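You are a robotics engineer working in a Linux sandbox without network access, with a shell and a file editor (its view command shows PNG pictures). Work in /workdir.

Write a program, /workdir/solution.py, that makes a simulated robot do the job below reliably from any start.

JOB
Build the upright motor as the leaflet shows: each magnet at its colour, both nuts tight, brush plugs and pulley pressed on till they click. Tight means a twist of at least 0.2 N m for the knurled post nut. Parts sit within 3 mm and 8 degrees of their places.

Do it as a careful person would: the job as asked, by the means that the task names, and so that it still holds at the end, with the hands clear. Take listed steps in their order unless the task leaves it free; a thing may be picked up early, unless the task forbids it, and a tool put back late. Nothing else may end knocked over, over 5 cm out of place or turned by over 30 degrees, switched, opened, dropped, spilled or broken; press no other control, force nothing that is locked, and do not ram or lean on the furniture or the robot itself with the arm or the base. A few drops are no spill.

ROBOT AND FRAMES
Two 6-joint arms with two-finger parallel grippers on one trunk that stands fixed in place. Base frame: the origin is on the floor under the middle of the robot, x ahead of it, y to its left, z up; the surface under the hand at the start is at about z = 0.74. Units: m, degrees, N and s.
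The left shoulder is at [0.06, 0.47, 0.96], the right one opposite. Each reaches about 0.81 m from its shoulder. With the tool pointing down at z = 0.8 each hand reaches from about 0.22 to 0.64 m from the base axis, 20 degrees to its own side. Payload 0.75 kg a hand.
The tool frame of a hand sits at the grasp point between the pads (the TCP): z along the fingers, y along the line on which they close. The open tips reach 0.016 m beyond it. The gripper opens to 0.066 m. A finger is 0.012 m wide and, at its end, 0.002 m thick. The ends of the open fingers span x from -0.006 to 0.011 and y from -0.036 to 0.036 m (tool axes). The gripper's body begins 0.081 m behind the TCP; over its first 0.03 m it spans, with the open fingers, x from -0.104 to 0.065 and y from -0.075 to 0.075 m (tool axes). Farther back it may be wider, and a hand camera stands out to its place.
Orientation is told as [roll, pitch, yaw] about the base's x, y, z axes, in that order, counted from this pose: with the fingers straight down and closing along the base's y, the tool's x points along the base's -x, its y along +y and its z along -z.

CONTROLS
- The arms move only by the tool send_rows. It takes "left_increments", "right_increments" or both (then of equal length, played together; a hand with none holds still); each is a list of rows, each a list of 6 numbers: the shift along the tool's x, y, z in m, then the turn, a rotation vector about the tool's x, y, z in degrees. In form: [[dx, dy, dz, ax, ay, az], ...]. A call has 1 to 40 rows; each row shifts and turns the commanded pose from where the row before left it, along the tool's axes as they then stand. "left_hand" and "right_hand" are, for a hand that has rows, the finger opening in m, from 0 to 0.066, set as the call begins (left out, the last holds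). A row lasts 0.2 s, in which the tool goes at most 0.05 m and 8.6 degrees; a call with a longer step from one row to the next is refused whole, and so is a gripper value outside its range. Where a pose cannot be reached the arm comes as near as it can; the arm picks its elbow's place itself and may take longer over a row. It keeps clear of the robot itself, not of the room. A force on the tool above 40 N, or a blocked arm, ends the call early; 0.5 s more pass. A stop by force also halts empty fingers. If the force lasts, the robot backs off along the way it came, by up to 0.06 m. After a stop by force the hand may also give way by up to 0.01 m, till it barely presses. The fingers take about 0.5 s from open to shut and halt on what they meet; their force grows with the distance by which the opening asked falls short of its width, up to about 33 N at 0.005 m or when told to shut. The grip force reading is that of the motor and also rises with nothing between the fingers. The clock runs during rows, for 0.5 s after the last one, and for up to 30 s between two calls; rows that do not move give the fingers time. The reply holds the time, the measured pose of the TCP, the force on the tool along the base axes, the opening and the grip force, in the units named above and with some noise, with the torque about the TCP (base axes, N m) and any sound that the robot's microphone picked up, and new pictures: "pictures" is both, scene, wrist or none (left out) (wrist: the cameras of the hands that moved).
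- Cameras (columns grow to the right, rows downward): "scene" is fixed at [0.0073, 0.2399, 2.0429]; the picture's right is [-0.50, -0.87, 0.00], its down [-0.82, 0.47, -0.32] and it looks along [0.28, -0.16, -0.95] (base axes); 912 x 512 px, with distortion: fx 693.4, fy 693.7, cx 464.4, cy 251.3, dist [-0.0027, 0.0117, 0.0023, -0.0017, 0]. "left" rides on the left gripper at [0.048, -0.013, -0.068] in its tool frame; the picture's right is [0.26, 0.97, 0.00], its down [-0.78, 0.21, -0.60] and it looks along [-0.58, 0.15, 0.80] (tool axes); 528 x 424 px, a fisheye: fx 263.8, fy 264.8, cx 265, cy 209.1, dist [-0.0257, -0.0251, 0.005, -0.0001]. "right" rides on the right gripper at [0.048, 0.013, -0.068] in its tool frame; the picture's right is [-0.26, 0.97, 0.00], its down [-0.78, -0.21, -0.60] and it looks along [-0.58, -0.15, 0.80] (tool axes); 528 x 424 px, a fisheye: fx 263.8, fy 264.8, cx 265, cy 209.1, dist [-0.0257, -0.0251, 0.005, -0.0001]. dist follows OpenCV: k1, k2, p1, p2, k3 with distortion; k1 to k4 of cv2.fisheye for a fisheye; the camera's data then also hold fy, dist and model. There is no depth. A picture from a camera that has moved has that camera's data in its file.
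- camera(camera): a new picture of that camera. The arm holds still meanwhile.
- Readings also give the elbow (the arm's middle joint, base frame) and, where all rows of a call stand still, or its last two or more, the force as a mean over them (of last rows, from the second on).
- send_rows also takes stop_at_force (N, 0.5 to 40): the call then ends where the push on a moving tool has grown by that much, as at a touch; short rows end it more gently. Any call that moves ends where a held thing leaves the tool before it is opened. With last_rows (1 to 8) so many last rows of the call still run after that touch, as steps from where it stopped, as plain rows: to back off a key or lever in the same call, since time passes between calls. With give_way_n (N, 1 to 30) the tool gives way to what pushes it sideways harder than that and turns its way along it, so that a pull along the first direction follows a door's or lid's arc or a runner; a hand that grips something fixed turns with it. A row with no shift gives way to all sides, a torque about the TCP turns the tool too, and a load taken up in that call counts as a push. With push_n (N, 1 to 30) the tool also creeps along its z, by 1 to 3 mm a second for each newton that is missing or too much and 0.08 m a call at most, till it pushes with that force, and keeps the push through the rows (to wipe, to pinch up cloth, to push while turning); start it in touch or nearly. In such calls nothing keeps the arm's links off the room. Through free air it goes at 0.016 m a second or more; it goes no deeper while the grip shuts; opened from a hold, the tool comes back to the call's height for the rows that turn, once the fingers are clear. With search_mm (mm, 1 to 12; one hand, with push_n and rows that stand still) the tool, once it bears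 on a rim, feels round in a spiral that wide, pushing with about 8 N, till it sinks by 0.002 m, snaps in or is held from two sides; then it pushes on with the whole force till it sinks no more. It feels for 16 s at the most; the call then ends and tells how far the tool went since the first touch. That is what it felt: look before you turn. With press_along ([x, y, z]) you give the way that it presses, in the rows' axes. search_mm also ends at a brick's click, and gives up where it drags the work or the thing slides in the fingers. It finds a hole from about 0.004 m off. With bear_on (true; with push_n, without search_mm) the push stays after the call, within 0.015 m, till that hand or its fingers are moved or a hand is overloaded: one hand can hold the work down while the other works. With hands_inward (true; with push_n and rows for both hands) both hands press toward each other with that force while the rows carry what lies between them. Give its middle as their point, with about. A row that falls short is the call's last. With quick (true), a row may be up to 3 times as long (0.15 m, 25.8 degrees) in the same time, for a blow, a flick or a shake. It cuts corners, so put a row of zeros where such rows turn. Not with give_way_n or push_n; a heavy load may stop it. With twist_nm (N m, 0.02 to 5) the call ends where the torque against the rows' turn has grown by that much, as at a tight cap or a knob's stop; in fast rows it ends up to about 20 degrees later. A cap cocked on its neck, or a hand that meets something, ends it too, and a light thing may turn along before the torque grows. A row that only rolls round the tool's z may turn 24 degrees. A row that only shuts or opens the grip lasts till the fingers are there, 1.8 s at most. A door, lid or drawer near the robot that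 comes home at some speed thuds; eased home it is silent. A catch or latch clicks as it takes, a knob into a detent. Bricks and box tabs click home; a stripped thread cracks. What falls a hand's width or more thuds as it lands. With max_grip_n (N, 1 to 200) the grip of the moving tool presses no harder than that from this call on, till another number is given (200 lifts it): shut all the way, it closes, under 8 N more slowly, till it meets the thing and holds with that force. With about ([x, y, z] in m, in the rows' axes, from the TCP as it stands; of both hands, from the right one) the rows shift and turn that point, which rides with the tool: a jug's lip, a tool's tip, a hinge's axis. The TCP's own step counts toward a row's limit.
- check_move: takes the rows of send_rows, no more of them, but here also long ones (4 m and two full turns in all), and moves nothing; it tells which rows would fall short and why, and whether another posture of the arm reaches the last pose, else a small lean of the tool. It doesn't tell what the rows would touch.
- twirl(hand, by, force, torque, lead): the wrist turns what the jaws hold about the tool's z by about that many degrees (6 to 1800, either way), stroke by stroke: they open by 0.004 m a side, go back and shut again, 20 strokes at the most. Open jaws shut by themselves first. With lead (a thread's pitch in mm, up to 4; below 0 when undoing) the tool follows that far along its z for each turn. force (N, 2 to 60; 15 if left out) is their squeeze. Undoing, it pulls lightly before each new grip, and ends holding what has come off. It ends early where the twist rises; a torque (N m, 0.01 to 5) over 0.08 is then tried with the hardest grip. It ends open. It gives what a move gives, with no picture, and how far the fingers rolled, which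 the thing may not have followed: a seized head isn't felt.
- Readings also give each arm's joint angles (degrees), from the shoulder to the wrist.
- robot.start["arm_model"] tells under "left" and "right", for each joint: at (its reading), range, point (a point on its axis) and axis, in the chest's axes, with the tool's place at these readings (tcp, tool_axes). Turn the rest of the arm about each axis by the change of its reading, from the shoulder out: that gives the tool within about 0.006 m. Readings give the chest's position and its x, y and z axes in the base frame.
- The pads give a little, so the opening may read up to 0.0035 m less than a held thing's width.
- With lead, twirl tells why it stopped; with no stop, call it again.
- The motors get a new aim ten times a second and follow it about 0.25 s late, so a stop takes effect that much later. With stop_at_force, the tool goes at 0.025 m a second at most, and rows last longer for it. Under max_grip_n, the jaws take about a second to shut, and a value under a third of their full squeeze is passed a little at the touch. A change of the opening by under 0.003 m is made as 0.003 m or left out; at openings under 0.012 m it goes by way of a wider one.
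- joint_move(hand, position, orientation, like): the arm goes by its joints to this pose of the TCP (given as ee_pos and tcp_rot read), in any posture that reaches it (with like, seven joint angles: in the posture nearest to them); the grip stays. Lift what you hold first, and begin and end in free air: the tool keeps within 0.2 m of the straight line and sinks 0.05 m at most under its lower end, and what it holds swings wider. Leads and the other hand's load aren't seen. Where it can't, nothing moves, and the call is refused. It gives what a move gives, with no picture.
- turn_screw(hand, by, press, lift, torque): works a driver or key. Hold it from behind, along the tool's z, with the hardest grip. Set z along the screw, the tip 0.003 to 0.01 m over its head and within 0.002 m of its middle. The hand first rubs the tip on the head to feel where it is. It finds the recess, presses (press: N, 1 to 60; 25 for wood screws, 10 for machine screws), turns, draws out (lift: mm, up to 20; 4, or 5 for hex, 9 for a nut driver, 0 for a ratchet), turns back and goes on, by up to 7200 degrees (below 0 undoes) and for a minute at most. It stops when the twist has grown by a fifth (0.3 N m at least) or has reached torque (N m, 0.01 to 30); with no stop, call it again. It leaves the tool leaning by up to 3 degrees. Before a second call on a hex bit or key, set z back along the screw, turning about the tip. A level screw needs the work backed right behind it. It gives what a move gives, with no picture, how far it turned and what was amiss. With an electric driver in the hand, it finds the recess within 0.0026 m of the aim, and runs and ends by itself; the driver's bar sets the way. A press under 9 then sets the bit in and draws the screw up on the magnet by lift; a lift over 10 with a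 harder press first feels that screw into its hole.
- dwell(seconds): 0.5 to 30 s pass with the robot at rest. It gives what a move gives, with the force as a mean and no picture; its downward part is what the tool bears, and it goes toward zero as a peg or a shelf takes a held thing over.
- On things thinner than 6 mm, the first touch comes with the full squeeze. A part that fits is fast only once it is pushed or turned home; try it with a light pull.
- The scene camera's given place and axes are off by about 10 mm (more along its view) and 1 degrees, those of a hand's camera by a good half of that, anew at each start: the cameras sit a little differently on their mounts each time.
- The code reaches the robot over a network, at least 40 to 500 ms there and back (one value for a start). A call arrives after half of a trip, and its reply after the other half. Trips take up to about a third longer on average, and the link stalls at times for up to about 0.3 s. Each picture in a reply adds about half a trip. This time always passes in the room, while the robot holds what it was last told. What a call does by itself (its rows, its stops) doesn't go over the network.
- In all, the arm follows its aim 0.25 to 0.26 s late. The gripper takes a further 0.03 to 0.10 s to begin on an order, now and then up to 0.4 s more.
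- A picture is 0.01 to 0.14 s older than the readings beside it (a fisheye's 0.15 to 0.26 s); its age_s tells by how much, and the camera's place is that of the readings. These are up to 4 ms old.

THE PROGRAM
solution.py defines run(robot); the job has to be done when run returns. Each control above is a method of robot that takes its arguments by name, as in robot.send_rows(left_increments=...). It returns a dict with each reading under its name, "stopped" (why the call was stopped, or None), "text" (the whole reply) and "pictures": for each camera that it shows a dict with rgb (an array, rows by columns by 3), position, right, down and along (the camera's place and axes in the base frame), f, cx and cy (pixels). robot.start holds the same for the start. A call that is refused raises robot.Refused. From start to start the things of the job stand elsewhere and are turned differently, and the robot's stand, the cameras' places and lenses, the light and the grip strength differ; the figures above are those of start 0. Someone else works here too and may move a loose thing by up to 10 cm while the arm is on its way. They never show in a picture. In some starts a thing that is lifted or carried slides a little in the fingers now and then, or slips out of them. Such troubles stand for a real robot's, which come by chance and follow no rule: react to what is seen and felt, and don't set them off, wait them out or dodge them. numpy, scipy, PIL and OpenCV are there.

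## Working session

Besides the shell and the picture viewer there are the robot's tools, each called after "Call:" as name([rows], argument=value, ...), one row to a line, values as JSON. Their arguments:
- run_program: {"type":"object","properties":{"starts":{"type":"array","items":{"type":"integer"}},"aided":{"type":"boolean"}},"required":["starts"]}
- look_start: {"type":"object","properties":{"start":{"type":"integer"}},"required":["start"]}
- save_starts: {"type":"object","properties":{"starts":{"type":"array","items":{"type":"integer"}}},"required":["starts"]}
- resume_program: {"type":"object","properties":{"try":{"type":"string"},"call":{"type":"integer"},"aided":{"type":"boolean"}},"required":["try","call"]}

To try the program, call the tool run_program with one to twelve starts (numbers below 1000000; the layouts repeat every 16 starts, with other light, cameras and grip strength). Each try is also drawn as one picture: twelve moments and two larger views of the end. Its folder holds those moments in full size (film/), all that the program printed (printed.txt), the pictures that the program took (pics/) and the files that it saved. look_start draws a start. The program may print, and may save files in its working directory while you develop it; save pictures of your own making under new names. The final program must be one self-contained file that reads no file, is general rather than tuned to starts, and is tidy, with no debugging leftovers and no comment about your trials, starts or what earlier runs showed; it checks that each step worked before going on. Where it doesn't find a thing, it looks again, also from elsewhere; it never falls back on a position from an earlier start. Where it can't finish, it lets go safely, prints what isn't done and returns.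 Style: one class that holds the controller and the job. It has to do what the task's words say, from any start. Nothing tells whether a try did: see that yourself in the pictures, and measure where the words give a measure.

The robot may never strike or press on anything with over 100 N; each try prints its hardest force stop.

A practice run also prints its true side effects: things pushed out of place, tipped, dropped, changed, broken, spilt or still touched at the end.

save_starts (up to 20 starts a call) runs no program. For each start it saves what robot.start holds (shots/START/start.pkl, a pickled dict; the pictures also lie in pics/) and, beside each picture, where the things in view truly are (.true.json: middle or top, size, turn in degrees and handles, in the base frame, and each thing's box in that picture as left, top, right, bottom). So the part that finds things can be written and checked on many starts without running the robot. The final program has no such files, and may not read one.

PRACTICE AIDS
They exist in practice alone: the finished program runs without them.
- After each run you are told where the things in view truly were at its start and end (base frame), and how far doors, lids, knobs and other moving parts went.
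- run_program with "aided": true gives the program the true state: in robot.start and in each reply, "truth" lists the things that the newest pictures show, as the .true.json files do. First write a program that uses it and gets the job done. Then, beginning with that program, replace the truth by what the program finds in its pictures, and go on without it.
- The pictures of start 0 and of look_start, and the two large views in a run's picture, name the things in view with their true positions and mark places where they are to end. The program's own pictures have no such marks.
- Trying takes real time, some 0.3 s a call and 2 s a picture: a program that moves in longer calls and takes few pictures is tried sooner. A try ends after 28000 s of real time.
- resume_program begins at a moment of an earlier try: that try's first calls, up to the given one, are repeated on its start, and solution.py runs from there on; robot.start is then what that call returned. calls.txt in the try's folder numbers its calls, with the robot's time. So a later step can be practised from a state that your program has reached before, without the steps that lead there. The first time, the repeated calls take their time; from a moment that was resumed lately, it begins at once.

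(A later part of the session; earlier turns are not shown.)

```bash
cd /workdir && cat src/e_control.py
```

```text
# ------------------------------------------------------------------ the controller and the job

WIDE_OPEN = 66.0
TABLE_HEIGHT, DECK_FRONT, DECK_TOP = 740.0, 173.0, 866.0
JOINT_OFFSET_SPREAD = np.array([2.0, 1, 1, 3, 2, 3])
JOINT_STIFFNESS = np.array([43, 265, 227, 78, 37, 10.4])  # N m a radian
JOINT_READINESS = np.array([0.12, 0.08, 1, 1, 1, 1])  # waist and shoulder hardly follow small steps
SET_DOWN_COST = 5.0
NUT_OPENING = 36.0


def glancing(tools):
    """The cost of watching the fingertips from so low that distances along the table are hard to tell."""
    return (np.maximum(np.degrees(np.arccos(-tools[..., 2, :3] @ SIGHT)) - 45, 0) / 15) ** 2


def cheapest_chain(start, table, seat):
    """Stances (station, carry, place) from the start to the seat, with up to two stops on the table between."""
    relay = table.costs.min(2)
    remaining, onward = [seat.costs.min((1, 2))], []
    for _ in range(2):
        onward.append(relay + remaining[-1][:, None])
        remaining.append((relay + onward[-1].min(0)).min(1) + SET_DOWN_COST)
    totals = start.costs.min((1, 2)) + np.array(remaining)
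    if totals.min() == np.inf:
        return None
    stops, carry = np.unravel_index(totals.argmin(), totals.shape)
    chain = [(start, carry, 0)]
    for costs in onward[:stops][::-1]:
        place = (relay[carry] + costs.min(0)).argmin()
        chain += [(table, carry, place), (table, costs[:, place].argmin(), place)]
        carry = chain[-1][1]
    return chain + [(seat, carry, 0)]


class MotorBuilder:
    """Drives both arms and puts the motor together. A step that goes wrong raises a RuntimeError."""

    def __init__(self, robot):
        self.robot, self.reply = robot, robot.start
        self.table, self.foot, self.area = TABLE_HEIGHT, None, None
        self.oriented, self.surveys, self.sightings = False, 0, {}
        self.clicked = False
        self.parts = {name: Record(name=name, kind=kind, seat=seat, mouths=mouths, pose=None, last_seen=None, fitted=False,
                                   done=False, failures=[])
                      for name, kind, seat, mouths in (*STEPS, ('parts block', BLOCK, None, None))}
        self.arms = {}
        chest = shift(*np.multiply(robot.start['chest position'], 1000))
        for hand in HANDS:
            shoulder = apply(chest, np.multiply(robot.start['arm_model'][hand]['point'][1], 1000))
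            self.arms[hand] = Record(shoulder=shoulder, offsets=np.zeros(6), command=self.reading(hand),
                                     mount=self.camera_mount(hand), held=None, parked=False)

    # ---------------------------------------------------------- readings

    def reading(self, hand):
        pose = shift(*np.multiply(self.reply[hand + '_ee_pos'], 1000))
        pose[:3, :3] = Rotation.from_euler('xyz', self.reply[hand + '_tcp_rot'], degrees=True).as_matrix()
        return pose @ POINTING_DOWN

    def angles(self, hand):
        """The joint angles as the motors read them."""
        return joints(self.arms[hand].shoulder, self.reading(hand))

    def aims(self, hand):
        """The joint angles as they are commanded."""
        return joints(self.arms[hand].shoulder, self.arms[hand].command)

    def tool(self, hand):
        """Where the tool truly is."""
        arm = self.arms[hand]
        return forward(arm.shoulder, self.angles(hand) + arm.offsets)

    def carried(self, hand):
        """The true pose of what the hand holds."""
        return self.tool(hand) @ invert(self.arms[hand].held.grip)

    def opening(self, hand):
        return 1000 * self.reply[hand + '_gripper_width']

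    def camera_mount(self, hand):
        """The camera's true pose on the tool."""
        picture = self.reply['pictures'][hand]
        camera = shift(*np.multiply(picture['position'], 1000))
        camera[:3, :3] = Rotation.from_matrix(np.transpose([picture[k] for k in ('right', 'down', 'along')])).as_matrix()
        return locate_camera(picture, invert(self.reading(hand)) @ camera, self.opening(hand))

    def look(self, hand):
        self.send(hand, [], pictures='wrist')
        view = make_view(self.reply['pictures'][hand])
        view.hand, view.angles, view.jaws = hand, self.angles(hand), fingers(self.opening(hand))
        return self.situate(view)

    def situate(self, view):
        """Sets where a picture was taken from, by what is now known of the arm."""
        arm = self.arms[view.hand]
        tool = forward(arm.shoulder, view.angles + arm.offsets)
        view.camera, view.obstacles = tool @ arm.mount, [(view.jaws, tool)]
        return view

    # ---------------------------------------------------------- motion

    def play(self, hand, rows, end, opening=None, **options):
        """Plays rows that lead the command to the pose end. Tells why the robot stopped them, if it did."""
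        arm = self.arms[hand]
        options[hand + '_increments'] = (np.array(rows, float) / [1000, 1000, 1000, 1, 1, 1]).tolist()
        if opening is not None:
            options[hand + '_hand'] = float(np.clip(opening, 0, WIDE_OPEN)) / 1000
        try:
            self.reply = self.robot.send_rows(**options)
        except self.robot.Refused as refusal:
            raise RuntimeError(f'a move was refused: {refusal}') from refusal
        stopped = self.reply['stopped']
        arm.command = self.reading(hand) if stopped or 'out of reach' in self.reply['text'] else end
        arm.parked = False
        self.clicked |= any(sound in str(self.reply.get('heard')) for sound in ('snap', 'click'))
        self.debug('stopped', None, None, None, stopped) if stopped else None
        self.debug('heard', None, None, None, self.reply['heard']) if self.reply.get('heard') else None
        self.debug('reach', None, None, None, [l for l in self.reply['text'].split('\n') if 'reach' in l]) if 'out of reach' in self.reply['text'] else None
        if arm.held and self.opening(hand) < max(arm.held.width - 5, 1):
            part, arm.held = arm.held, None
            self.squeeze(hand, part.width + 5)
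            self.lose(part, self.tool(hand), 'is not between the fingers any more')
        return stopped

    def send(self, hand, path, rest=1, may_stop=False, **options):
        """Plays a path of joint angles, given as the motors are to read them. Tells whether it ran to its end."""
        arm = self.arms[hand]
        waypoints, commands = [arm.command, *(forward(arm.shoulder, q) for q in path)], []
        for a, b in zip(waypoints, waypoints[1:]):
            step = to_six(invert(a) @ b)
            count = int(max(length(step[:3]) / 45, length(step[3:]) / 8)) + 1
            commands += [blend(a, b, (i + 1) / count) for i in range(count)]
        commands += waypoints[-1:] * rest
        for first in range(0, len(commands), 40):
            rows, reached = [], arm.command
            for command in commands[first:first + 40]:
                step = to_six(invert(reached) @ command)
                rows.append(np.r_[step[:3].round(1), step[3:].round(2)])  # as the robot rounds them
                reached = reached @ from_six(rows[-1])
            stopped = self.play(hand, rows, reached, **options)
            if stopped and not may_stop:
                raise RuntimeError(f'the {hand} arm was {stopped}')
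            if stopped:
                return False
        return True

    def roll(self, hand, angle, step, wait=0, **options):
        """Turns the wrist alone, after waiting some rows for the fingers. Tells why it was stopped, if it was."""
        q, count = self.aims(hand), int(abs(angle) / step) + 1
        each = round(angle / count, 2)
        stopped = self.play(hand, [[0] * 6] * wait + [[0, 0, 0, 0, 0, each]] * count,
                            self.arms[hand].command @ turn('z', each * count), **options)
        if stopped:
            self.send(hand, [np.r_[q[:5], self.angles(hand)[5]]], rest=0, may_stop=True)
        return stopped

    def squeeze(self, hand, opening, **options):
        self.send(hand, [], rest=4, opening=opening, **options)

    def reachable(self, hand, tool, reach=590):
        """The pose, drawn toward the shoulder as far as is needed to reach it."""
        wrist = apply(tool, [0, 0, -WRIST_TO_TCP]) - self.arms[hand].shoulder
        spare = min(np.sqrt(reach ** 2 - wrist[2] ** 2) / length(wrist[:2]) - 1, 0)
        return shift(*(spare * wrist[:2])) @ tool

    def aloft(self, hand, tool):
        """The pose, raised until the hand and what it holds pass over everything on the table."""
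        points = skin_of(fingers(WIDE_OPEN) + HOUSING)
        held = self.arms[hand].held
        if held:
            points = np.vstack([points, apply(invert(held.grip), held.kind.skin)])
        return self.reachable(hand, shift(z=max(self.table + 132 - apply(tool, points)[:, 2].min(), 0)) @ tool)

    def travel(self, hand, goal, opening=None, rest=1):
        """Goes up, across and down to a true pose. The fingers take a new opening only when they are up."""
        arm = self.arms[hand]

        def upright_way(tool):
            heights = np.arange(0, self.aloft(hand, tool)[2, 3] - tool[2, 3], 14)
            return [joints(arm.shoulder, self.reachable(hand, shift(z=z) @ tool, 594)) - arm.offsets for z in heights]

        start = self.tool(hand)
        ends = [joints(arm.shoulder, self.aloft(hand, tool)) for tool in (start, goal)]
        count = int(np.abs(ends[1] - ends[0]) @ [1 / 3, 1 / 5, 1 / 5, 1 / 9, 1 / 9, 1 / 9]) + 2
        across = [joints(arm.shoulder, self.aloft(hand, forward(arm.shoulder, q))) - arm.offsets
                  for q in np.linspace(*ends, count)]
        up = upright_way(start)[1:] + across[:1]
        if opening is not None and len(up) > 1:
            self.send(hand, up, rest=0)
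            up = []
        self.send(hand, up + across + upright_way(goal)[::-1], rest=rest, opening=opening)

    def park(self, hand):
        side = HANDS[hand]
        if not self.arms[hand].parked:
            self.travel(hand, shift(300, side * 420, self.table + 260) @ turn('z', -side * 12) @ POINTING_DOWN, rest=0)
            self.arms[hand].parked = True

    def make_way_for(self, hand):
        for other in HANDS:
            if other != hand:
                self.park(other)

    def nearer_hand(self, pose):
        return min(HANDS, key=lambda hand: length(pose[:2, 3] - self.arms[hand].shoulder[:2]))

    def look_at(self, hand, place, distance, bearing=0, slant=25, roll=0):
        """Takes a picture from the shoulder's side that has a place on the table in its clear part."""
        arm, target = self.arms[hand], np.array([max(place[0], 240), place[1], self.table])
        facing = turn('z', heading(target - arm.shoulder) + HANDS[hand] * bearing)
        for lean in range(slant - 20, 50, 3):
            tool = facing @ turn('y', -lean) @ turn('z', roll) @ POINTING_DOWN
            sight = apply(tool @ turn('y', -20), [0, 0, distance])
            tool[:3, 3] = target - sight - apply(tool, arm.mount[:3, 3])
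            tool[:3, 3] += sight / sight[2] * max(self.table + 155 - tool[2, 3], 0)
            if length(apply(tool, [0, 0, -WRIST_TO_TCP]) - arm.shoulder) < 575:
                break
        self.make_way_for(hand)
        self.travel(hand, tool, WIDE_OPEN)
        return self.look(hand)

    # ---------------------------------------------------------- fine motion

    def glide(self, hand, goal, pace=8.0, **options):
        """Moves straight to a true pose, taking the joints' present lag along."""
        shoulder, start = self.arms[hand].shoulder, self.tool(hand)
        lag = self.aims(hand) - joints(shoulder, start)
        way = to_six(invert(start) @ goal)
        count = int(max(length(way[:3]) / pace, length(way[3:]) / 5)) + 1
        shares = np.linspace(0, 1, count + 1)[1:]
        self.send(hand, [joints(shoulder, blend(start, goal, share)) + lag for share in shares], **options)

    def lift(self, hand, height):
        self.glide(hand, self.reachable(hand, shift(z=height) @ self.tool(hand), 596), pace=5)

    def settle(self, hand, goal, tolerance=1.2, tries=5, point=FINGERTIP):
        """Corrects the arm in free air until a point on the tool is where it lies in a true pose."""
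        arm = self.arms[hand]
        for _ in range(tries):
            off = to_six(invert(goal @ shift(*point)) @ self.tool(hand) @ shift(*point))
            if length(off[:3]) < tolerance and length(off[3:5]) < 1 and abs(off[5]) < tolerance / 2:
                return
            if length(off[:3]) < 4 and length(off[3:5]) < 1:
                self.bounce(hand, self.steer(hand, self.aims(hand), point, -0.7 * goal[:3, :3] @ off[:3], -0.7 * off[5]))
            else:
                self.bounce(hand, self.aims(hand) + 0.8 * (joints(arm.shoulder, goal) - arm.offsets - self.angles(hand)))
        self.debug('unsettled', None, None, None, to_six(invert(goal @ shift(*point)) @ self.tool(hand) @ shift(*point)))

    def steer(self, hand, q, point, way, spin=0.0):
        """Joint angles that move a point on the tool a short way and spin the tool, by the joints that follow best."""
        shoulder = self.arms[hand].shoulder
        at = forward(shoulder, q) @ shift(*point)
        rates = np.transpose([to_six(invert(at) @ forward(shoulder, q + 0.01 * unit) @ shift(*point)) for unit in np.eye(6)])
        wanted = np.r_[way @ at[:3, :3] * 4 / max(length(way), 4), spin]
        return q + JOINT_READINESS * np.linalg.lstsq(100 * rates[[0, 1, 2, 5]] * JOINT_READINESS, wanted, rcond=None)[0]

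    def bounce(self, hand, q, height=22.0):
        """Comes down onto the joint angles from above, which takes up the play and repeats better than a small step."""
        shoulder = self.arms[hand].shoulder
        up = joints(shoulder, self.reachable(hand, shift(z=height) @ forward(shoulder, q), 600)) - q
        self.send(hand, [q + share * up for share in (1, 1, 1, 0.7, 0.45, 0.3, 0.15, 0)], give_way_n=30)

    def loaded(self, hand, q, point, force):
        """Joint aims that make the arm, stopped at the angles q, press down with a force at a point on the tool."""
        shoulder = self.arms[hand].shoulder
        levers = [apply(forward(shoulder, q + 0.01 * unit) - forward(shoulder, q), point)[2] for unit in np.eye(6)]
        return q - np.degrees(force * np.array(levers) / np.radians(10) / JOINT_STIFFNESS)

    # ---------------------------------------------------------- planning

    def strain(self, hand, tools):
        """How awkward tool poses are for an arm; infinite where it cannot work."""
        shoulder = self.arms[hand].shoulder
        q, reach = joints(shoulder, tools), length(tools[..., :3, 3] - WRIST_TO_TCP * tools[..., :3, 2] - shoulder)
        cost = ((np.maximum(reach - 550, 0) / 25) ** 2 + (np.maximum(q[..., 1] - 64, 0) / 2.5) ** 2 + (q[..., 3] / 100) ** 2
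                + (np.maximum(40 - q[..., 4], 0) / 15) ** 2 + (q[..., 5] / 130) ** 2 + 7.5 * (1 + tools[..., 2, 2]) + 30 * tools[..., 2, 1] ** 2)
        lowest = (tools[..., 2, :3] @ HOUSING_CORNERS.T).min(-1) + tools[..., 2, 3]
        works = ((reach < 592) & (reach > 250) & (q[..., 1] < 68.5) & (np.abs(q[..., 3]) < 130) & (q[..., 4] > 18)
                 & (q[..., 4] < 118) & (np.abs(q[..., 5]) < 165) & (lowest > self.table + 10))
        return np.where(works, cost, np.inf)

    def scenery(self, *without):
        """The bodies that stand on the table, with their poses; the foot comes first."""
        return [(FOOT, self.foot)] + [(part.kind.body, part.pose) for part in self.parts.values()
                                      if part.pose is not None and not any(part is other for other in without)]

    def motor(self):
        """The foot as one body with the bridge and the nuts once they are tight, and the rest of the scenery."""
        firm = [self.parts[name] for name in ('bridge', 'left nut', 'right nut') if self.parts['right nut'].done]
        return FOOT + [placed(solid, part.seat) for part in firm for solid in part.kind.body], self.scenery(*firm)[1:]

    def cloud(self, without):
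        return np.vstack([apply(pose, skin_of(body)) for body, pose in self.scenery(without)])

    def crowding(self, hand, tool, opening, cloud):
        """The cost of having the hand so near to the robot's own body and to other things."""
        arm, jaws = self.arms[hand], fingers(opening)
        points = apply(forward(arm.shoulder, joints(arm.shoulder, tool) - arm.offsets), skin_of(jaws + HOUSING))
        if ((points[:, 0] < DECK_FRONT) & (points[:, 2] < DECK_TOP)).any():
            return np.inf
        room = min(clearance(jaws, tool, cloud), clearance(HOUSING, tool, cloud) - 4)
        return np.inf if room < 1.2 else (max(7 - room, 0) / 2.5) ** 2

    def free_opening(self, hand, tool, part):
        """How wide the fingers can open round a part without coming near anything else."""
        cloud = self.cloud(part)
        openings = [min(part.width + spare, WIDE_OPEN) for spare in (26, 20, 15, 11, 8, 5)]
        return min(openings, key=lambda opening: min(self.crowding(hand, tool, opening, cloud), 20 + opening)
                   - opening * (0.125 - abs(tool[2, 1])))

    def free_places(self, part, rest):
        """The part's poses in this rest on bare table, within the area that the parts came from."""
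        radius = length(apply(rest, part.kind.skin)[:, :2]).max()
        spots = self.foot[:2, 3] + lattice((300, 300), (30, 30))
        spots = spots[self.area.find_simplex(spots) >= 0]
        spots = spots[KDTree(self.cloud(part)[:, :2]).query(spots)[0] > radius + 25]
        yaws = (0,) if turns_freely(part.kind, rest) else range(0, 360, 20)
        return [shift(*spot, self.table) @ turn('z', yaw) @ rest for spot in spots for yaw in yaws]

    def route(self, part, rest):
        """The next carry of a part: to its seat, or to a place on the table, in this rest, from which it gets there.

        The chain of stances is chosen by strain; crowding, which takes longer to reckon, is added for those chosen.
        """
        kind, cloud = part.kind, self.cloud(part)
        carries = list(carries_for(kind, tilt(part.pose) > 45))

        def station(poses, rise, spare, inexact):
            costs = [np.maximum(*(self.strain(carry.hand, shift(z=z) @ poses @ carry.grip) for z in (0, rise)))
                     + (0 if carry.exact else inexact) for carry in carries]
            return Record(poses=poses, costs=np.array(costs), spare=spare, checked=set())

        places = self.free_places(part, rest)
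        start = station(equivalents(kind, [part.pose], range(-32, 33, 8)), 40, 8, 1)
        table = station(equivalents(kind, places), 40, 10, 1) if places else start
        seat = station(equivalents(kind, [shift(z=3) @ self.foot @ part.seat @ kind.entry]),
                       part.mouths[0].height - part.seat[2, 3] + 11, 5, np.inf)
        seat.costs += [glancing(seat.poses @ carry.grip) for carry in carries]
        for failure in part.failures:
            start.costs[[carry.hand == failure.hand and np.abs(carry.grip - failure.grip)[:3, :3].max() < 0.15
                         for carry in carries]] += 3
        settled = False
        while not settled:
            chain, settled = cheapest_chain(start, table, seat), True
            if not chain:
                return None
            for stop, i, place in chain:
                stance, carry = (i, place, stop.costs[i, place].argmin()), carries[i]
                if stance not in stop.checked:
                    tool = stop.poses[stance[1:]] @ carry.grip
                    stop.costs[stance] += self.crowding(carry.hand, tool, carry.width + stop.spare, cloud)
                    stop.checked.add(stance)
                    settled = False
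        plan = carries[chain[0][1]]
        plan.start, plan.end = (stop.poses[place, stop.costs[i, place].argmin()] for stop, i, place in chain[:2])
        plan.seat = invert(self.foot) @ shift(z=-3) @ plan.end if chain[1][0] is seat else None
        self.debug('route', None, None, None, (part.name, [(carries[c].hand[0], round(float(stop.costs[c, p].min()), 1)) for stop, c, p in chain], tilt(plan.start @ plan.grip @ POINTING_DOWN), tilt(plan.end @ plan.grip @ POINTING_DOWN), plan.width))
        return plan

    def plan_carry(self, part):
        """Plans for a part. Where that cannot be taken, a loose one of the same kind takes its turn."""
        twins = [other for other in self.parts.values()
                 if other.kind is part.kind and other is not part and other.pose is not None and not other.fitted]
        for twin in (part, *twins):
            part.pose, twin.pose = twin.pose, part.pose
            for rest in sorted(part.kind.rests, key=lambda pose: length(pose[2, :3] - part.pose[2, :3])):
                plan = self.route(part, rest)
                if plan:
                    return plan
        raise RuntimeError(f'no arm can take the {part.name} to its place')

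    def stance_over(self, part, point, opening):
        """The hand and tool pose that most easily bring the fingers' toe to a true point on a fitted part."""
        cloud, best = self.cloud(part), (np.inf, None, None)
        options = [(hand, shift(*point) @ turn('z', bearing) @ turn('y', -lean) @ POINTING_DOWN @ shift(*-TOE))
                   for hand in HANDS for bearing in range(0, 360, 15) for lean in range(0, 31, 5)]
        for cost, hand, tool in sorted(((self.strain(*option), *option) for option in options), key=lambda row: row[0]):
            if cost < best[0]:
                best = min(best, (cost + self.crowding(hand, tool, opening, cloud), hand, tool), key=lambda row: row[0])
        if best[1] is None:
            raise RuntimeError(f'no arm can reach the {part.name} on the motor')
        return best[1:]
```

```bash
cd /workdir && cat src/d_parts.py; cat src/c_vision.py
```

```text
# ------------------------------------------------------------------ the parts
# A part's frame has its origin under its middle and z upward as it sits in the motor.

ALL_ROUND, TWO_WAYS = range(0, 360, 15), (0, 180)
UPRIGHT = np.eye(4)
MAGNET_CHORD = 13.4


def on_side(height, middle, way=90):
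    return shift(z=height) @ turn('y', way) @ shift(z=-middle)


def upside_down(height):
    return shift(z=height) @ turn('x', 180)


def is_lying(pose):
    return abs(pose[2, 2]) < 0.7


def kind_of(body, colour, width, hold, rests, spins=ALL_ROUND, bearings=(0,), raised=3, spare_holds=(), skews=(0,),
            flips=False, sunk=0, entry=UPRIGHT, drift=0, proud=0, fastening=None):
    """Describes a kind of part.

    colour: in logs against the table. width, hold, bearings: the span, the point and the directions that the
    fingertips take; on a lying part the point is raised. spare_holds, skews: other widths and points, and sideways
    leans of the hand, that will do to move it about.
    rests: its poses on the table, the usual one first. spins, flips: the turns that change nothing.
    sunk: its height when it stands in the parts block. entry: how it is tilted on its way in.
    drift: how far it is led past its seat, along its x, so that a wall guides it. proud: how far it stands above its seat until it is fastened.
    """
    skin = skin_of(body)
    return Record(body=body, skin=skin, colour=colour, width=width, hold=np.array(hold, float), rests=rests, spins=spins,
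                  bearings=bearings, raised=raised, spare_holds=spare_holds, skews=skews, flips=flips, sunk=sunk,
                  entry=entry, drift=drift, proud=proud, fastening=fastening, middle=(skin.min(0) + skin.max(0)) / 2)


def magnet(colour):
    """A magnet's origin lies between its lower tips. It goes in with its lower end first along the ring's wall."""
    return kind_of([prism(25.1, 0, 38.6, at=(-MAGNET_CHORD, 0), bore=19.75, arc=(-47.2, 47.2), vivid=True)], colour, 36.8,
                   (3.7, 0, 31), [shift(-5.9), on_side(11.7, 19.3), on_side(0, 19.3, -90)], (0,), TWO_WAYS,
                   skews=(0, 10, -10), flips=True, entry=turn('y', -13), drift=5)


RING = kind_of([prism(28.6, 0.4, 31, bore=25.65, edges='bottom sides', step=2),
                prism(28.05, 31, 32.4, bore=25.65, edges='top', step=2)],
               (-0.46, -0.46, -0.47), 58, (0, 0, 16), [UPRIGHT, on_side(29, 16)], flips=True)
RED_MAGNET, BLUE_MAGNET = magnet((-0.35, -0.95, -1.0)), magnet((-0.9, -0.74, -0.37))
ARMATURE = kind_of([prism(2, 0, 12.8, edges='sides'), prism(17.8, 12.8, 41.3), prism(18, 44.1, 51.2),
                    prism(4.4, 51.2, 51.7, edges='top'), prism(2.9, 51.2, 85, edges='top sides', step=1),
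                    prism(1.9, 85, 96.5, edges='sides', step=1), prism(1.05, 96.5, 98, edges='top')],
                   (-0.4, -0.55, -0.62), 36, (0, 0, 42.5), [UPRIGHT, on_side(18, 45)], sunk=9.2)
COLLAR = kind_of([prism(7.3, 0, 8.2, bore=3.5, step=1)], (0.13, 0.18, 0.29), 15, (0, 0, 1.7), [UPRIGHT, on_side(7.4, 3.9)],
                 flips=True)
BRIDGE = kind_of([prism(8, 0, 8, half=(58, 14), step=2,
                        holes=[(0, 0, 3.6), (14.5, 0, 3.1), (-14.5, 0, 3.1), (POST_Y, 0, 3.7), (-POST_Y, 0, 3.7)])],
                 (-0.36, -0.72, -0.77), 28, (0, 0, 1.7), [UPRIGHT], TWO_WAYS,
                 spare_holds=[(28, (x, 0, 1.7)) for x in (-45, -22, 22, 45)], skews=(0, 5, -5, 10, -10))
NUT = kind_of([prism(6, 0, 3.2, edges=''), prism(12.1, 3.2, 13, bore=3.15, step=1)], (0.1, 0.11, 0), 24.2, (0, 0, 3.8),
              [UPRIGHT, on_side(12.1, 8), upside_down(13)], proud=5.5, fastening='screw')
PLUG = kind_of([prism(1.3, 0, 2, edges='bottom', step=1), prism(2.55, 2, 17.2, edges='sides', step=1),
                prism(6.4, 17.2, 30.3, step=1), prism(3.15, 30.3, 31, edges='top', step=1)],
               (-0.87, -0.88, -0.87), 13, (0, 0, 20), [on_side(6.4, 15.5), upside_down(31)], raised=5,
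               spare_holds=[(5.1, (0, 0, 9))], sunk=5.3, proud=1.3, fastening='press')
PULLEY = kind_of([prism(14.1, 0.4, 2.4, edges='bottom sides', step=1.2), prism(11, 2.4, 9.6, edges=''),
                  prism(14.1, 9.6, 11.3, edges='bottom sides', step=1.2), prism(13.5, 11.3, 12, bore=2.7, edges='top', step=1.2)],
                 (0.14, 0.04, -0.6), 28, (0, 0, 1.7), [UPRIGHT, on_side(14.1, 6)], raised=4.3, flips=True, proud=1,
                 fastening='press')
BLOCK = kind_of([prism(0, 0, 22, half=(25, 62), step=3, holes=[(0, 33, 5.5), (0, -13.5, 3.2), (0, -46, 3.2)])],
                (0.01, -0.1, -0.28), 50, (0, 0, 11), [UPRIGHT], (0,))

FINGERTIP, TOE = np.array([3.3, 0, 16]), np.array([7.0, 0, 16])
SIGHT = np.array([-0.47, 0, 0.88])  # from the hand's camera to the fingertips
KEY_TOP, BRIDGE_TOP, SHOULDER, SHAFT_TOP = 22.6, 83.0, 99.5, 112.5


def mouth_at(height, play, host=None, aside=0):
    """An opening that a part's lower end has to find: on a fitted host or on the foot, best met aside of its middle."""
    return Record(height=height, play=play, host=host, aside=aside)


# The leaflet's steps: name, kind, seat on the foot, and the mouths on the way down.
MAGNET_MOUTHS = [mouth_at(45.8, 2.2, 'ring', aside=-2)]
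STEPS = (
    ('ring', RING, shift(z=13.8), [mouth_at(KEY_TOP, 1.3)]),
    ('red magnet', RED_MAGNET, turn('z', 90) @ shift(MAGNET_CHORD, 0, 16.4), MAGNET_MOUTHS),
    ('blue magnet', BLUE_MAGNET, turn('z', -90) @ shift(MAGNET_CHORD, 0, 16.4), MAGNET_MOUTHS),
    ('armature', ARMATURE, shift(z=14.5), [mouth_at(42.4, 2.0), mouth_at(23, 0.9)]),
    ('collar', COLLAR, shift(z=66.3), [mouth_at(SHAFT_TOP, 2.0, 'armature'), mouth_at(SHOULDER, 0.9, 'armature')]),
    ('bridge', BRIDGE, shift(z=75) @ turn('z', 90),
     [mouth_at(SHAFT_TOP, 2.0, 'armature'), mouth_at(SHOULDER, 1.5), mouth_at(STUD_TOP, 0.9)]),
    ('left nut', NUT, shift(0, POST_Y, BRIDGE_TOP), [mouth_at(STUD_TOP, 0.9)]),
    ('right nut', NUT, shift(0, -POST_Y, BRIDGE_TOP), [mouth_at(STUD_TOP, 0.9)]),
    ('left plug', PLUG, shift(0, 14.5, 66.4), [mouth_at(BRIDGE_TOP, 0.8, 'bridge')]),
    ('right plug', PLUG, shift(0, -14.5, 66.4), [mouth_at(BRIDGE_TOP, 0.8, 'bridge')]),
    ('pulley', PULLEY, shift(z=SHOULDER), [mouth_at(SHAFT_TOP, 1.0, 'armature')]))


def turns_freely(kind, pose):
    return kind.spins is ALL_ROUND and not is_lying(pose)


def lines_up(kind, seat, pose, lenience=1.0):
    """Whether a pose lies straight over a seat."""
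    off = to_six(invert(seat) @ pose)
    spin = 0 if kind.spins is ALL_ROUND else off[5]
    return length(off[:2]) < 2.6 * lenience and np.hypot(length(off[3:5]), spin) < 7 * lenience


def carries_for(kind, toppled):
    """The ways to hold a part: hand, tool pose in the part's frame, width, and whether that will do to put it in.

    A lying part is taken with the fingertips past its widest line.
    """
    holds = [(kind.width, kind.hold + [0, 0, kind.raised * toppled]), *kind.spare_holds]
    leans = [side * lean for side in (1, -1) for lean in (35, 40, 45, 50, *range(60, 141, 10))] if toppled else range(-55, 56, 5)
    for hand, lean, bearing, hold, skew in product(HANDS, leans, kind.bearings, holds, kind.skews):
        depth = 2.2 + 2.8 * np.sin(np.radians(lean)) ** 8 if toppled else 0
        grip = (shift(*hold[1]) @ turn('z', bearing) @ turn('x', skew) @ turn('y', -lean) @ POINTING_DOWN
                @ shift(*[0, 0, depth] - FINGERTIP))
        yield Record(hand=hand, grip=grip, width=hold[0], exact=hold is holds[0] and not skew and (toppled or abs(lean) <= 40))


def equivalents(kind, poses, skews=(0,)):
    """For each of the poses, all those that look the same and can be gripped as well."""
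    lying = is_lying(poses[0])
    spins = np.add.outer(TWO_WAYS, skews).ravel() if lying and kind.spins is ALL_ROUND else kind.spins
    flips = [UPRIGHT, upside_down(2 * kind.middle[2])] if lying and kind.flips else [UPRIGHT]
    return np.array(poses)[:, None] @ np.array([turn('z', spin) @ flip for spin in spins for flip in flips])


def clearance(body, pose, cloud):
    """About how far a body of convex solids stays from a cloud of points."""
    local = apply(invert(pose), cloud[length(cloud - pose[:3, 3]) < 200])
    return min((local @ solid.planes[:, :3].T + solid.planes[:, 3]).max(1).min(initial=50) for solid in body)


def fit_resting(views, kind, poses, others):
    """Fits a part that rests on the table, starting from each of the poses."""
    frame = shift(*apply(poses[0], kind.middle))
    spread = [2, 2, 0.3, 0.02, 0.02, 0.01 if turns_freely(kind, poses[0]) else 4]
    return best_fit(views, kind.body, poses, spread, others, frame=frame)


def likely_places(plan_at, free, kind, rest):
    """The poses of a resting part, from the plans' corner, at which its edges match best."""
    yaws = (0,) if turns_freely(kind, rest) else range(0, 180 if kind.spins is TWO_WAYS else 360, 6)
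    scores, ways = np.zeros(free.shape, np.float32), np.zeros(free.shape)
    for yaw in yaws:
        score = match_on_plan(plan_at, kind.body, turn('z', yaw) @ rest) * free
        ways[score > scores], scores = yaw, np.maximum(scores, score)
    for _ in range(5):
        i, j = np.unravel_index(scores.argmax(), scores.shape)
        cv2.circle(scores, (int(j), int(i)), 8, 0, -1)
        yield shift(CELL * i, CELL * j) @ turn('z', ways[i, j]) @ rest


def examine(views, kind, pose, others):
    """Fits a resting part in the views that show it best, and rates it by its edges and its colour."""
    def clearness(view):
        return in_sight(view, apply(pose, kind.skin[::5]), others).mean() ** 2 / length(view.camera[:3, 3] - pose[:3, 3])

    views = sorted(views, key=clearness)[-4:]
    found = fit_resting(views, kind, [pose], others)
    tints = [colour for colour in (tint(view, kind.body, found.pose, others) for view in views) if colour is not None]
    off = np.median(tints, 0) - kind.colour if tints else np.full(3, 9.0)
    found.merit = found.support * found.seen / (found.seen + 8) - (length(off - off.mean()) ** 2 + off.mean() ** 2 / 2)
    return found


# ------------------------------------------------------------------ vision

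CELL, MARGIN = 1.5, 48


def make_view(picture):
    """A hand camera's picture, with its pose and the (body, pose) pairs that stand in front of it."""
    smooth = cv2.GaussianBlur(picture['rgb'].astype(np.float32), (0, 0), 0.6)
    return Record(lens=picture, smooth=smooth, camera=np.eye(4), obstacles=[])


def project(view, points):
    lens, p = view.lens, apply(invert(view.camera), points)
    k, off_axis = lens['dist'], length(p[..., :2]) + 1e-12
    angle = np.minimum(np.arctan2(off_axis, p[..., 2]), 1.3)
    a = angle * angle
    scale = angle * (1 + a * (k[0] + a * (k[1] + a * (k[2] + a * k[3])))) / off_axis
    return np.stack([lens['f'] * p[..., 0] * scale + lens['cx'], lens['fy'] * p[..., 1] * scale + lens['cy']], -1)


def in_picture(view, pixels, margin=4):
    rows, columns = view.smooth.shape[:2]
    u, v = pixels[..., 0], pixels[..., 1]
    return ((u > margin) & (v > margin) & (u < columns - 1 - margin) & (v < rows - 1 - margin)
            & (np.hypot(u - view.lens['cx'], v - view.lens['cy']) < view.lens['f'] - 4 - margin))


def in_sight(view, points, others=(), pad=0.4):
    seen = in_picture(view, project(view, points))
    for body, pose in [*view.obstacles, *others]:
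        back = invert(pose)
        seen[seen] = ~hidden(body, apply(back, points[seen]), apply(back, view.camera[:3, 3]), pad)
    return seen


def colours_at(view, pixels):
    grid = pixels.reshape(len(pixels), -1, 2).astype(np.float32)
    found = cv2.remap(view.smooth, grid[..., 0], grid[..., 1], cv2.INTER_LINEAR, borderMode=cv2.BORDER_REPLICATE)
    return found.reshape(*pixels.shape[:-1], 3)


def visible_edges(view, body, pose, others=()):
    """Points on the edges in sight, their pixels, their normals in the picture and their weights."""
    eye = apply(invert(pose), view.camera[:3, 3])
    edges = outline(body, eye)
    edges = edges[~hidden(body, edges[:, :3], eye)]
    edges = edges[in_sight(view, apply(pose, edges[:, :3]), others)]
    points = apply(pose, edges[:, :3])
    pixels = project(view, points)
    along = (project(view, points + 0.05 * edges[:, 3:6] @ pose[:3, :3].T) - pixels) / 0.05
    scale = length(along) + 1e-9
    return points, pixels, along[:, ::-1] * [1, -1] / scale[:, None], edges[:, 6] * np.minimum(scale / 1.5, 1)


def hue_first(colours):
    return (colours - 0.75 * colours.mean(-1, keepdims=True)).astype(np.float32)


def nearest_edges(view, pixels, normals, reach, vivid=False):
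    """Distance along each normal to the best edge in the picture, and that edge's strength."""
    steps = np.arange(-reach - 1.5, reach + 1.51, 0.5)
    across = pixels[:, None] + steps[None, :, None] * normals[:, None]
    profile = sum(colours_at(view, across + k * (normals[:, ::-1] * [-1, 1])[:, None]) for k in (-1, 0, 1)) / 3
    profile = hue_first(profile) if vivid else profile
    slope, steps = length(profile[:, 4:] - profile[:, :-4]) / 2, steps[2:-2]
    middle = slope[:, 1:-1]
    peak = (middle >= slope[:, :-2]) & (middle > slope[:, 2:]) & (middle > 3)
    merit = np.where(peak, np.minimum(middle, 30) ** 0.7 * np.exp(-0.5 * (steps[1:-1] / (0.7 * reach)) ** 2), 0)
    i, k = np.arange(len(pixels)), merit.argmax(1) + 1
    a, b, c = slope[i, k - 1], slope[i, k], slope[i, k + 1]
    distance = steps[k] + np.clip(0.25 * (a - c) / np.minimum(a - 2 * b + c, -1e-6), -0.25, 0.25)
    return distance, np.where(merit.max(1) > 0, b, 0)


def edge_maps(view, blur, vivid):
    """Edge strength in eight directions, blurred by so many pixels."""
    image = hue_first(view.smooth) if vivid else view.smooth
    gx, gy = (cv2.Sobel(image, cv2.CV_32F, *order, scale=1 / 8) for order in ((1, 0), (0, 1)))
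    xx, yy, xy = (gx * gx).sum(2), (gy * gy).sum(2), (gx * gy).sum(2)
    strength = np.sqrt(xx + yy)
    strength = np.clip((strength - 1.5) / (strength + 6), 0, 1)
    maps = [(strength * (np.maximum(((xx - yy) * c + 2 * xy * s) / (xx + yy + 1e-6), 0) ** 2 - 0.2))
            for c, s in (polar(1, 45 * k).astype(np.float32) for k in range(8))]
    return np.stack([cv2.GaussianBlur(m, (0, 0), blur) for m in maps])


def search(view, body, poses, shifts, blur, others=(), samples=100):
    """Each of the poses under the shift that matches the picture best, the best match first."""
    maps, matches = edge_maps(view, blur, body[0].vivid), []
    for pose in poses:
        found, scores = visible_edges(view, body, pose, others), np.zeros(len(shifts))
        if len(found[0]) > 5:
            stride = -(-len(found[0]) // samples)
            points, _, normals, weights = (a[::stride] for a in found)
            way = np.round(np.arctan2(normals[:, 1], normals[:, 0]) * 8 / np.pi).astype(int) % 8
            pixels = project(view, points + shifts[:, None])
            inside = in_picture(view, pixels)
            u, v = np.moveaxis(np.where(inside[..., None], pixels + 0.5, 0).astype(int), -1, 0)
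            scores = (maps[way, v, u] * inside) @ weights / (weights.sum() + 5 / stride)
        matches.append((scores.max(), shift(*shifts[scores.argmax()]) @ pose))
    return [pose for _, pose in sorted(matches, key=lambda match: -match[0])]


def fit(views, body, pose, spread, others=(), frame=None, prior=None, reaches=(4, 3, 2, 2)):
    """Fits a body's edges to the pictures. Spread is how far it may lie from the prior, along and about the frame.

    The result tells the pose, the share of the edges that were found there, and the weight of those in sight.
    """
    prior = pose if prior is None else prior
    frame = prior if frame is None else frame
    back, stiffness = invert(frame), 1 / np.square(spread, dtype=float)
    state = to_six(back @ pose @ invert(prior) @ frame)
    result = Record(pose=pose, support=0.0, seen=0.0)
    for reach in reaches:
        rows = [np.zeros((0, 9))]
        for view in views:
            points, pixels, normals, weights = visible_edges(view, body, result.pose, others)
            if len(points):
                gain = np.stack([((project(view, points + 0.05 * axis) - pixels) * normals).sum(1) / 0.05
                                 for axis in frame[:3, :3].T], 1)
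                rows.append(np.c_[gain, np.radians(np.cross(apply(back, points) - state[:3], gain)),
                                  np.transpose(nearest_edges(view, pixels, normals, reach, body[0].vivid)), weights])
        rows = np.vstack(rows)
        if len(rows) < 6:
            return Record(pose=result.pose, support=0.0, seen=0.0)
        gain, (distance, strength, weights) = rows[:, :6], rows[:, 6:].T
        step = np.zeros(6)
        for scale in reach / np.arange(1, 5):
            trust = weights * np.minimum(strength, 16) / 16 / (1 + ((distance - gain @ step) / scale) ** 2)
            step = np.linalg.solve(gain.T @ (gain * trust[:, None]) + np.diag(stiffness),
                                   gain.T @ (trust * distance) - stiffness * state)
        state = to_six(shift(*(state[:3] + step[:3])) @ from_six([0, 0, 0, *step[3:]]) @ from_six([0, 0, 0, *state[3:]]))
        matched = (strength > 4) * np.exp(-((distance - gain @ step) / 1.1) ** 4)
        result = Record(pose=frame @ from_six(state) @ back @ prior, support=weights @ matched / weights.sum(),
                        seen=weights.sum())
    return result


def best_fit(views, body, poses, spread, others=(), **options):
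    return max((fit(views, body, pose, spread, others, **options) for pose in poses),
               key=lambda found: found.support * found.seen / (found.seen + 10))


def table_map(view, corner, size, cell, height):
    """The picture laid onto a level plane: log colours by cell, and which cells are in sight."""
    x, y = np.meshgrid(*(corner[i] + cell * np.arange(size[i]) for i in (0, 1)), indexing='ij')
    points = np.stack([x, y, np.full(x.shape, height)], -1)
    coarse = points[1::3, 1::3]
    seen = in_sight(view, coarse.reshape(-1, 3), pad=1.5).reshape(coarse.shape[:2]).astype(np.float32)
    return np.log(colours_at(view, project(view, points)) + 6), cv2.resize(seen, x.shape[::-1]) > 0.99


def edge_plan(views, corner, size, height):
    """The pictures' edges laid onto a level plane and averaged, as complex numbers with twice their direction."""
    total, count = 0, 0.3
    for view in views:
        image, seen = table_map(view, corner, size, CELL, height)
        slopes = cv2.Sobel(image, cv2.CV_32F, 0, 1, scale=1 / 8) + 1j * cv2.Sobel(image, cv2.CV_32F, 1, 0, scale=1 / 8)
        edges, eye = (slopes ** 2).sum(-1), view.camera[:3, 3] - [*corner, height]
        squares = np.add.outer(*((CELL * np.arange(size[i]) - eye[i]) ** 2 for i in (0, 1))) + eye[2] ** 2
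        weight = (seen * (250 ** 2 / squares) ** 2).astype(np.float32)
        total, count = total + weight * edges / (np.abs(edges) + 0.1 ** 2), count + weight
    return np.pad(total / count, MARGIN)


def match_on_plan(plan_at, body, pose):
    """How well a body's edges, seen from above, match the plans when it is shifted to each of their cells."""
    eye = apply(invert(pose), [0, 0, 1e4])
    edges = outline(body, eye)
    edges = edges[~hidden(body, edges[:, :3], eye)]
    ways = edges[:, 3:6] @ pose[:2, :3].T @ [1, 1j]
    level = np.flatnonzero(np.abs(ways) > 0.7)
    level, total = level[::len(level) // 60 + 1], 0
    for (x, y, z), way in zip(apply(pose, edges[level, :3]), ways[level]):
        plan, (i, j) = plan_at(2 * round(z / 2)), np.round([x / CELL, y / CELL]).astype(int) + MARGIN
        total = total - (plan[i:i - 2 * MARGIN, j:j - 2 * MARGIN] * np.complex64(way.conjugate() ** 2)).real
    return total / len(level)


def tint(view, body, pose, others=()):
    """A body's colour against the table around it, in logs; None where too little of it is in sight."""
    skin, eye = skin_of(body), apply(invert(pose), view.camera[:3, 3])
    middle = skin.mean(0)
    points = apply(pose, skin + (middle - skin) / length(middle - skin)[:, None] * 0.9)
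    points = points[in_sight(view, points, others) & ~hidden(body, skin, eye)]
    around = apply(pose, middle) * [1, 1, 0] + lattice((100, 100, 0), (10, 10, 1)) + [0, 0, apply(pose, skin)[:, 2].min()]
    around = around[in_sight(view, around, others)]
    if min(len(points), len(around)) > 12:
        return np.subtract(*(np.median(np.log(colours_at(view, project(view, p)) + 6), 0) for p in (points, around)))
    return None


def foot_pattern(yaw, cell):
    """The foot from above, in log colours against the table."""
    span = int(84 / cell)
    x, y, _ = np.moveaxis(apply(turn('z', -yaw), cell * lattice((span, span, 0), (1, 1, 1))), -1, 0)
    pattern = np.ones((len(x), 3))
    pattern[(abs(x) < 45) & (abs(y) < 65)] = 0.4, 0.63, 0.77
    pattern[np.hypot(x, y) < 25] = 0.35
    pattern[np.hypot(x + 25, y - 45) < 12] = 1.1, 0.42, 0.5
    pattern[np.hypot(x + 25, y + 45) < 12] = 0.35, 0.55, 1.3
    pattern[(abs(x + 37) < 5) & (abs(y) < 26)] = 0.95, 0.85, 0.5
    return np.log(pattern).reshape(2 * span + 1, 2 * span + 1, 3)


def spot_motor(view, body, table, riders):
    """Finds the motor anywhere on the table, in a picture whose pose may be some degrees off. Riders hide bits of it."""
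    corner, cell = np.array([120.0, -450.0]), 3.0
    image, seen = table_map(view, corner, (220, 300), cell, table + PLATE_TOP)
    image[~seen] = np.median(image[seen], 0)
    guesses, results = [], []
    for yaw in range(0, 360, 10):
        pattern = hue_first(foot_pattern(yaw, cell))
        match = cv2.matchTemplate(hue_first(image), pattern, cv2.TM_CCOEFF_NORMED)
        at = np.unravel_index(match.argmax(), match.shape)
        guesses.append((match.max(), shift(*(corner + cell * np.add(at, len(pattern) // 2)), table) @ turn('z', yaw)))
    for _, guess in sorted(guesses, key=lambda found: -found[0])[:4]:
        sight = (guess[:3, 3] - view.camera[:3, 3]) / length(guess[:3, 3] - view.camera[:3, 3])
        shifts = (lattice((7, 7, 0), (1.4, 1.4, 1))[None] + np.outer(np.arange(-24, 25, 6), sight)[:, None]).reshape(-1, 3)
        poses = [guess @ from_six([0, 0, 0, *angles]) for angles in lattice((4, 4, 6), (4, 4, 3))]
        pose = search(view, body, poses, shifts, 1.5, [(rider, guess @ seat) for rider, seat in riders], samples=70)[0]
        results.append(fit_motor(view, body, pose, 5, [(rider, pose @ seat) for rider, seat in riders]))
        if results[-1].support > 0.75:
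            break
    return max(results, key=lambda found: found.support)


def fit_motor(view, body, pose, doubt, others):
    """Fits the motor from a pose that is off by about so many mm."""
    pose = search(view, body, [pose], lattice((doubt,) * 3, (doubt / 5,) * 3), 1.2, others)[0]
    return fit([view], body, pose, [doubt] * 3 + [doubt / 2] * 3, others, reaches=(4, 3, 3, 2, 2))


def locate_camera(picture, nominal, opening):
    """The camera's true pose on the tool, from where the fingers appear in its picture."""
    view, body = make_view(picture), fingers(opening)
    pose = search(view, body, [invert(nominal)], lattice((18,) * 3, (1.2,) * 3), 2.0, samples=70)[0]
    found = fit([view], body, pose, [10] * 3 + [1.5] * 3, frame=np.eye(4), prior=invert(nominal), reaches=(6, 4, 3, 2, 2))
    return invert(found.pose)
```

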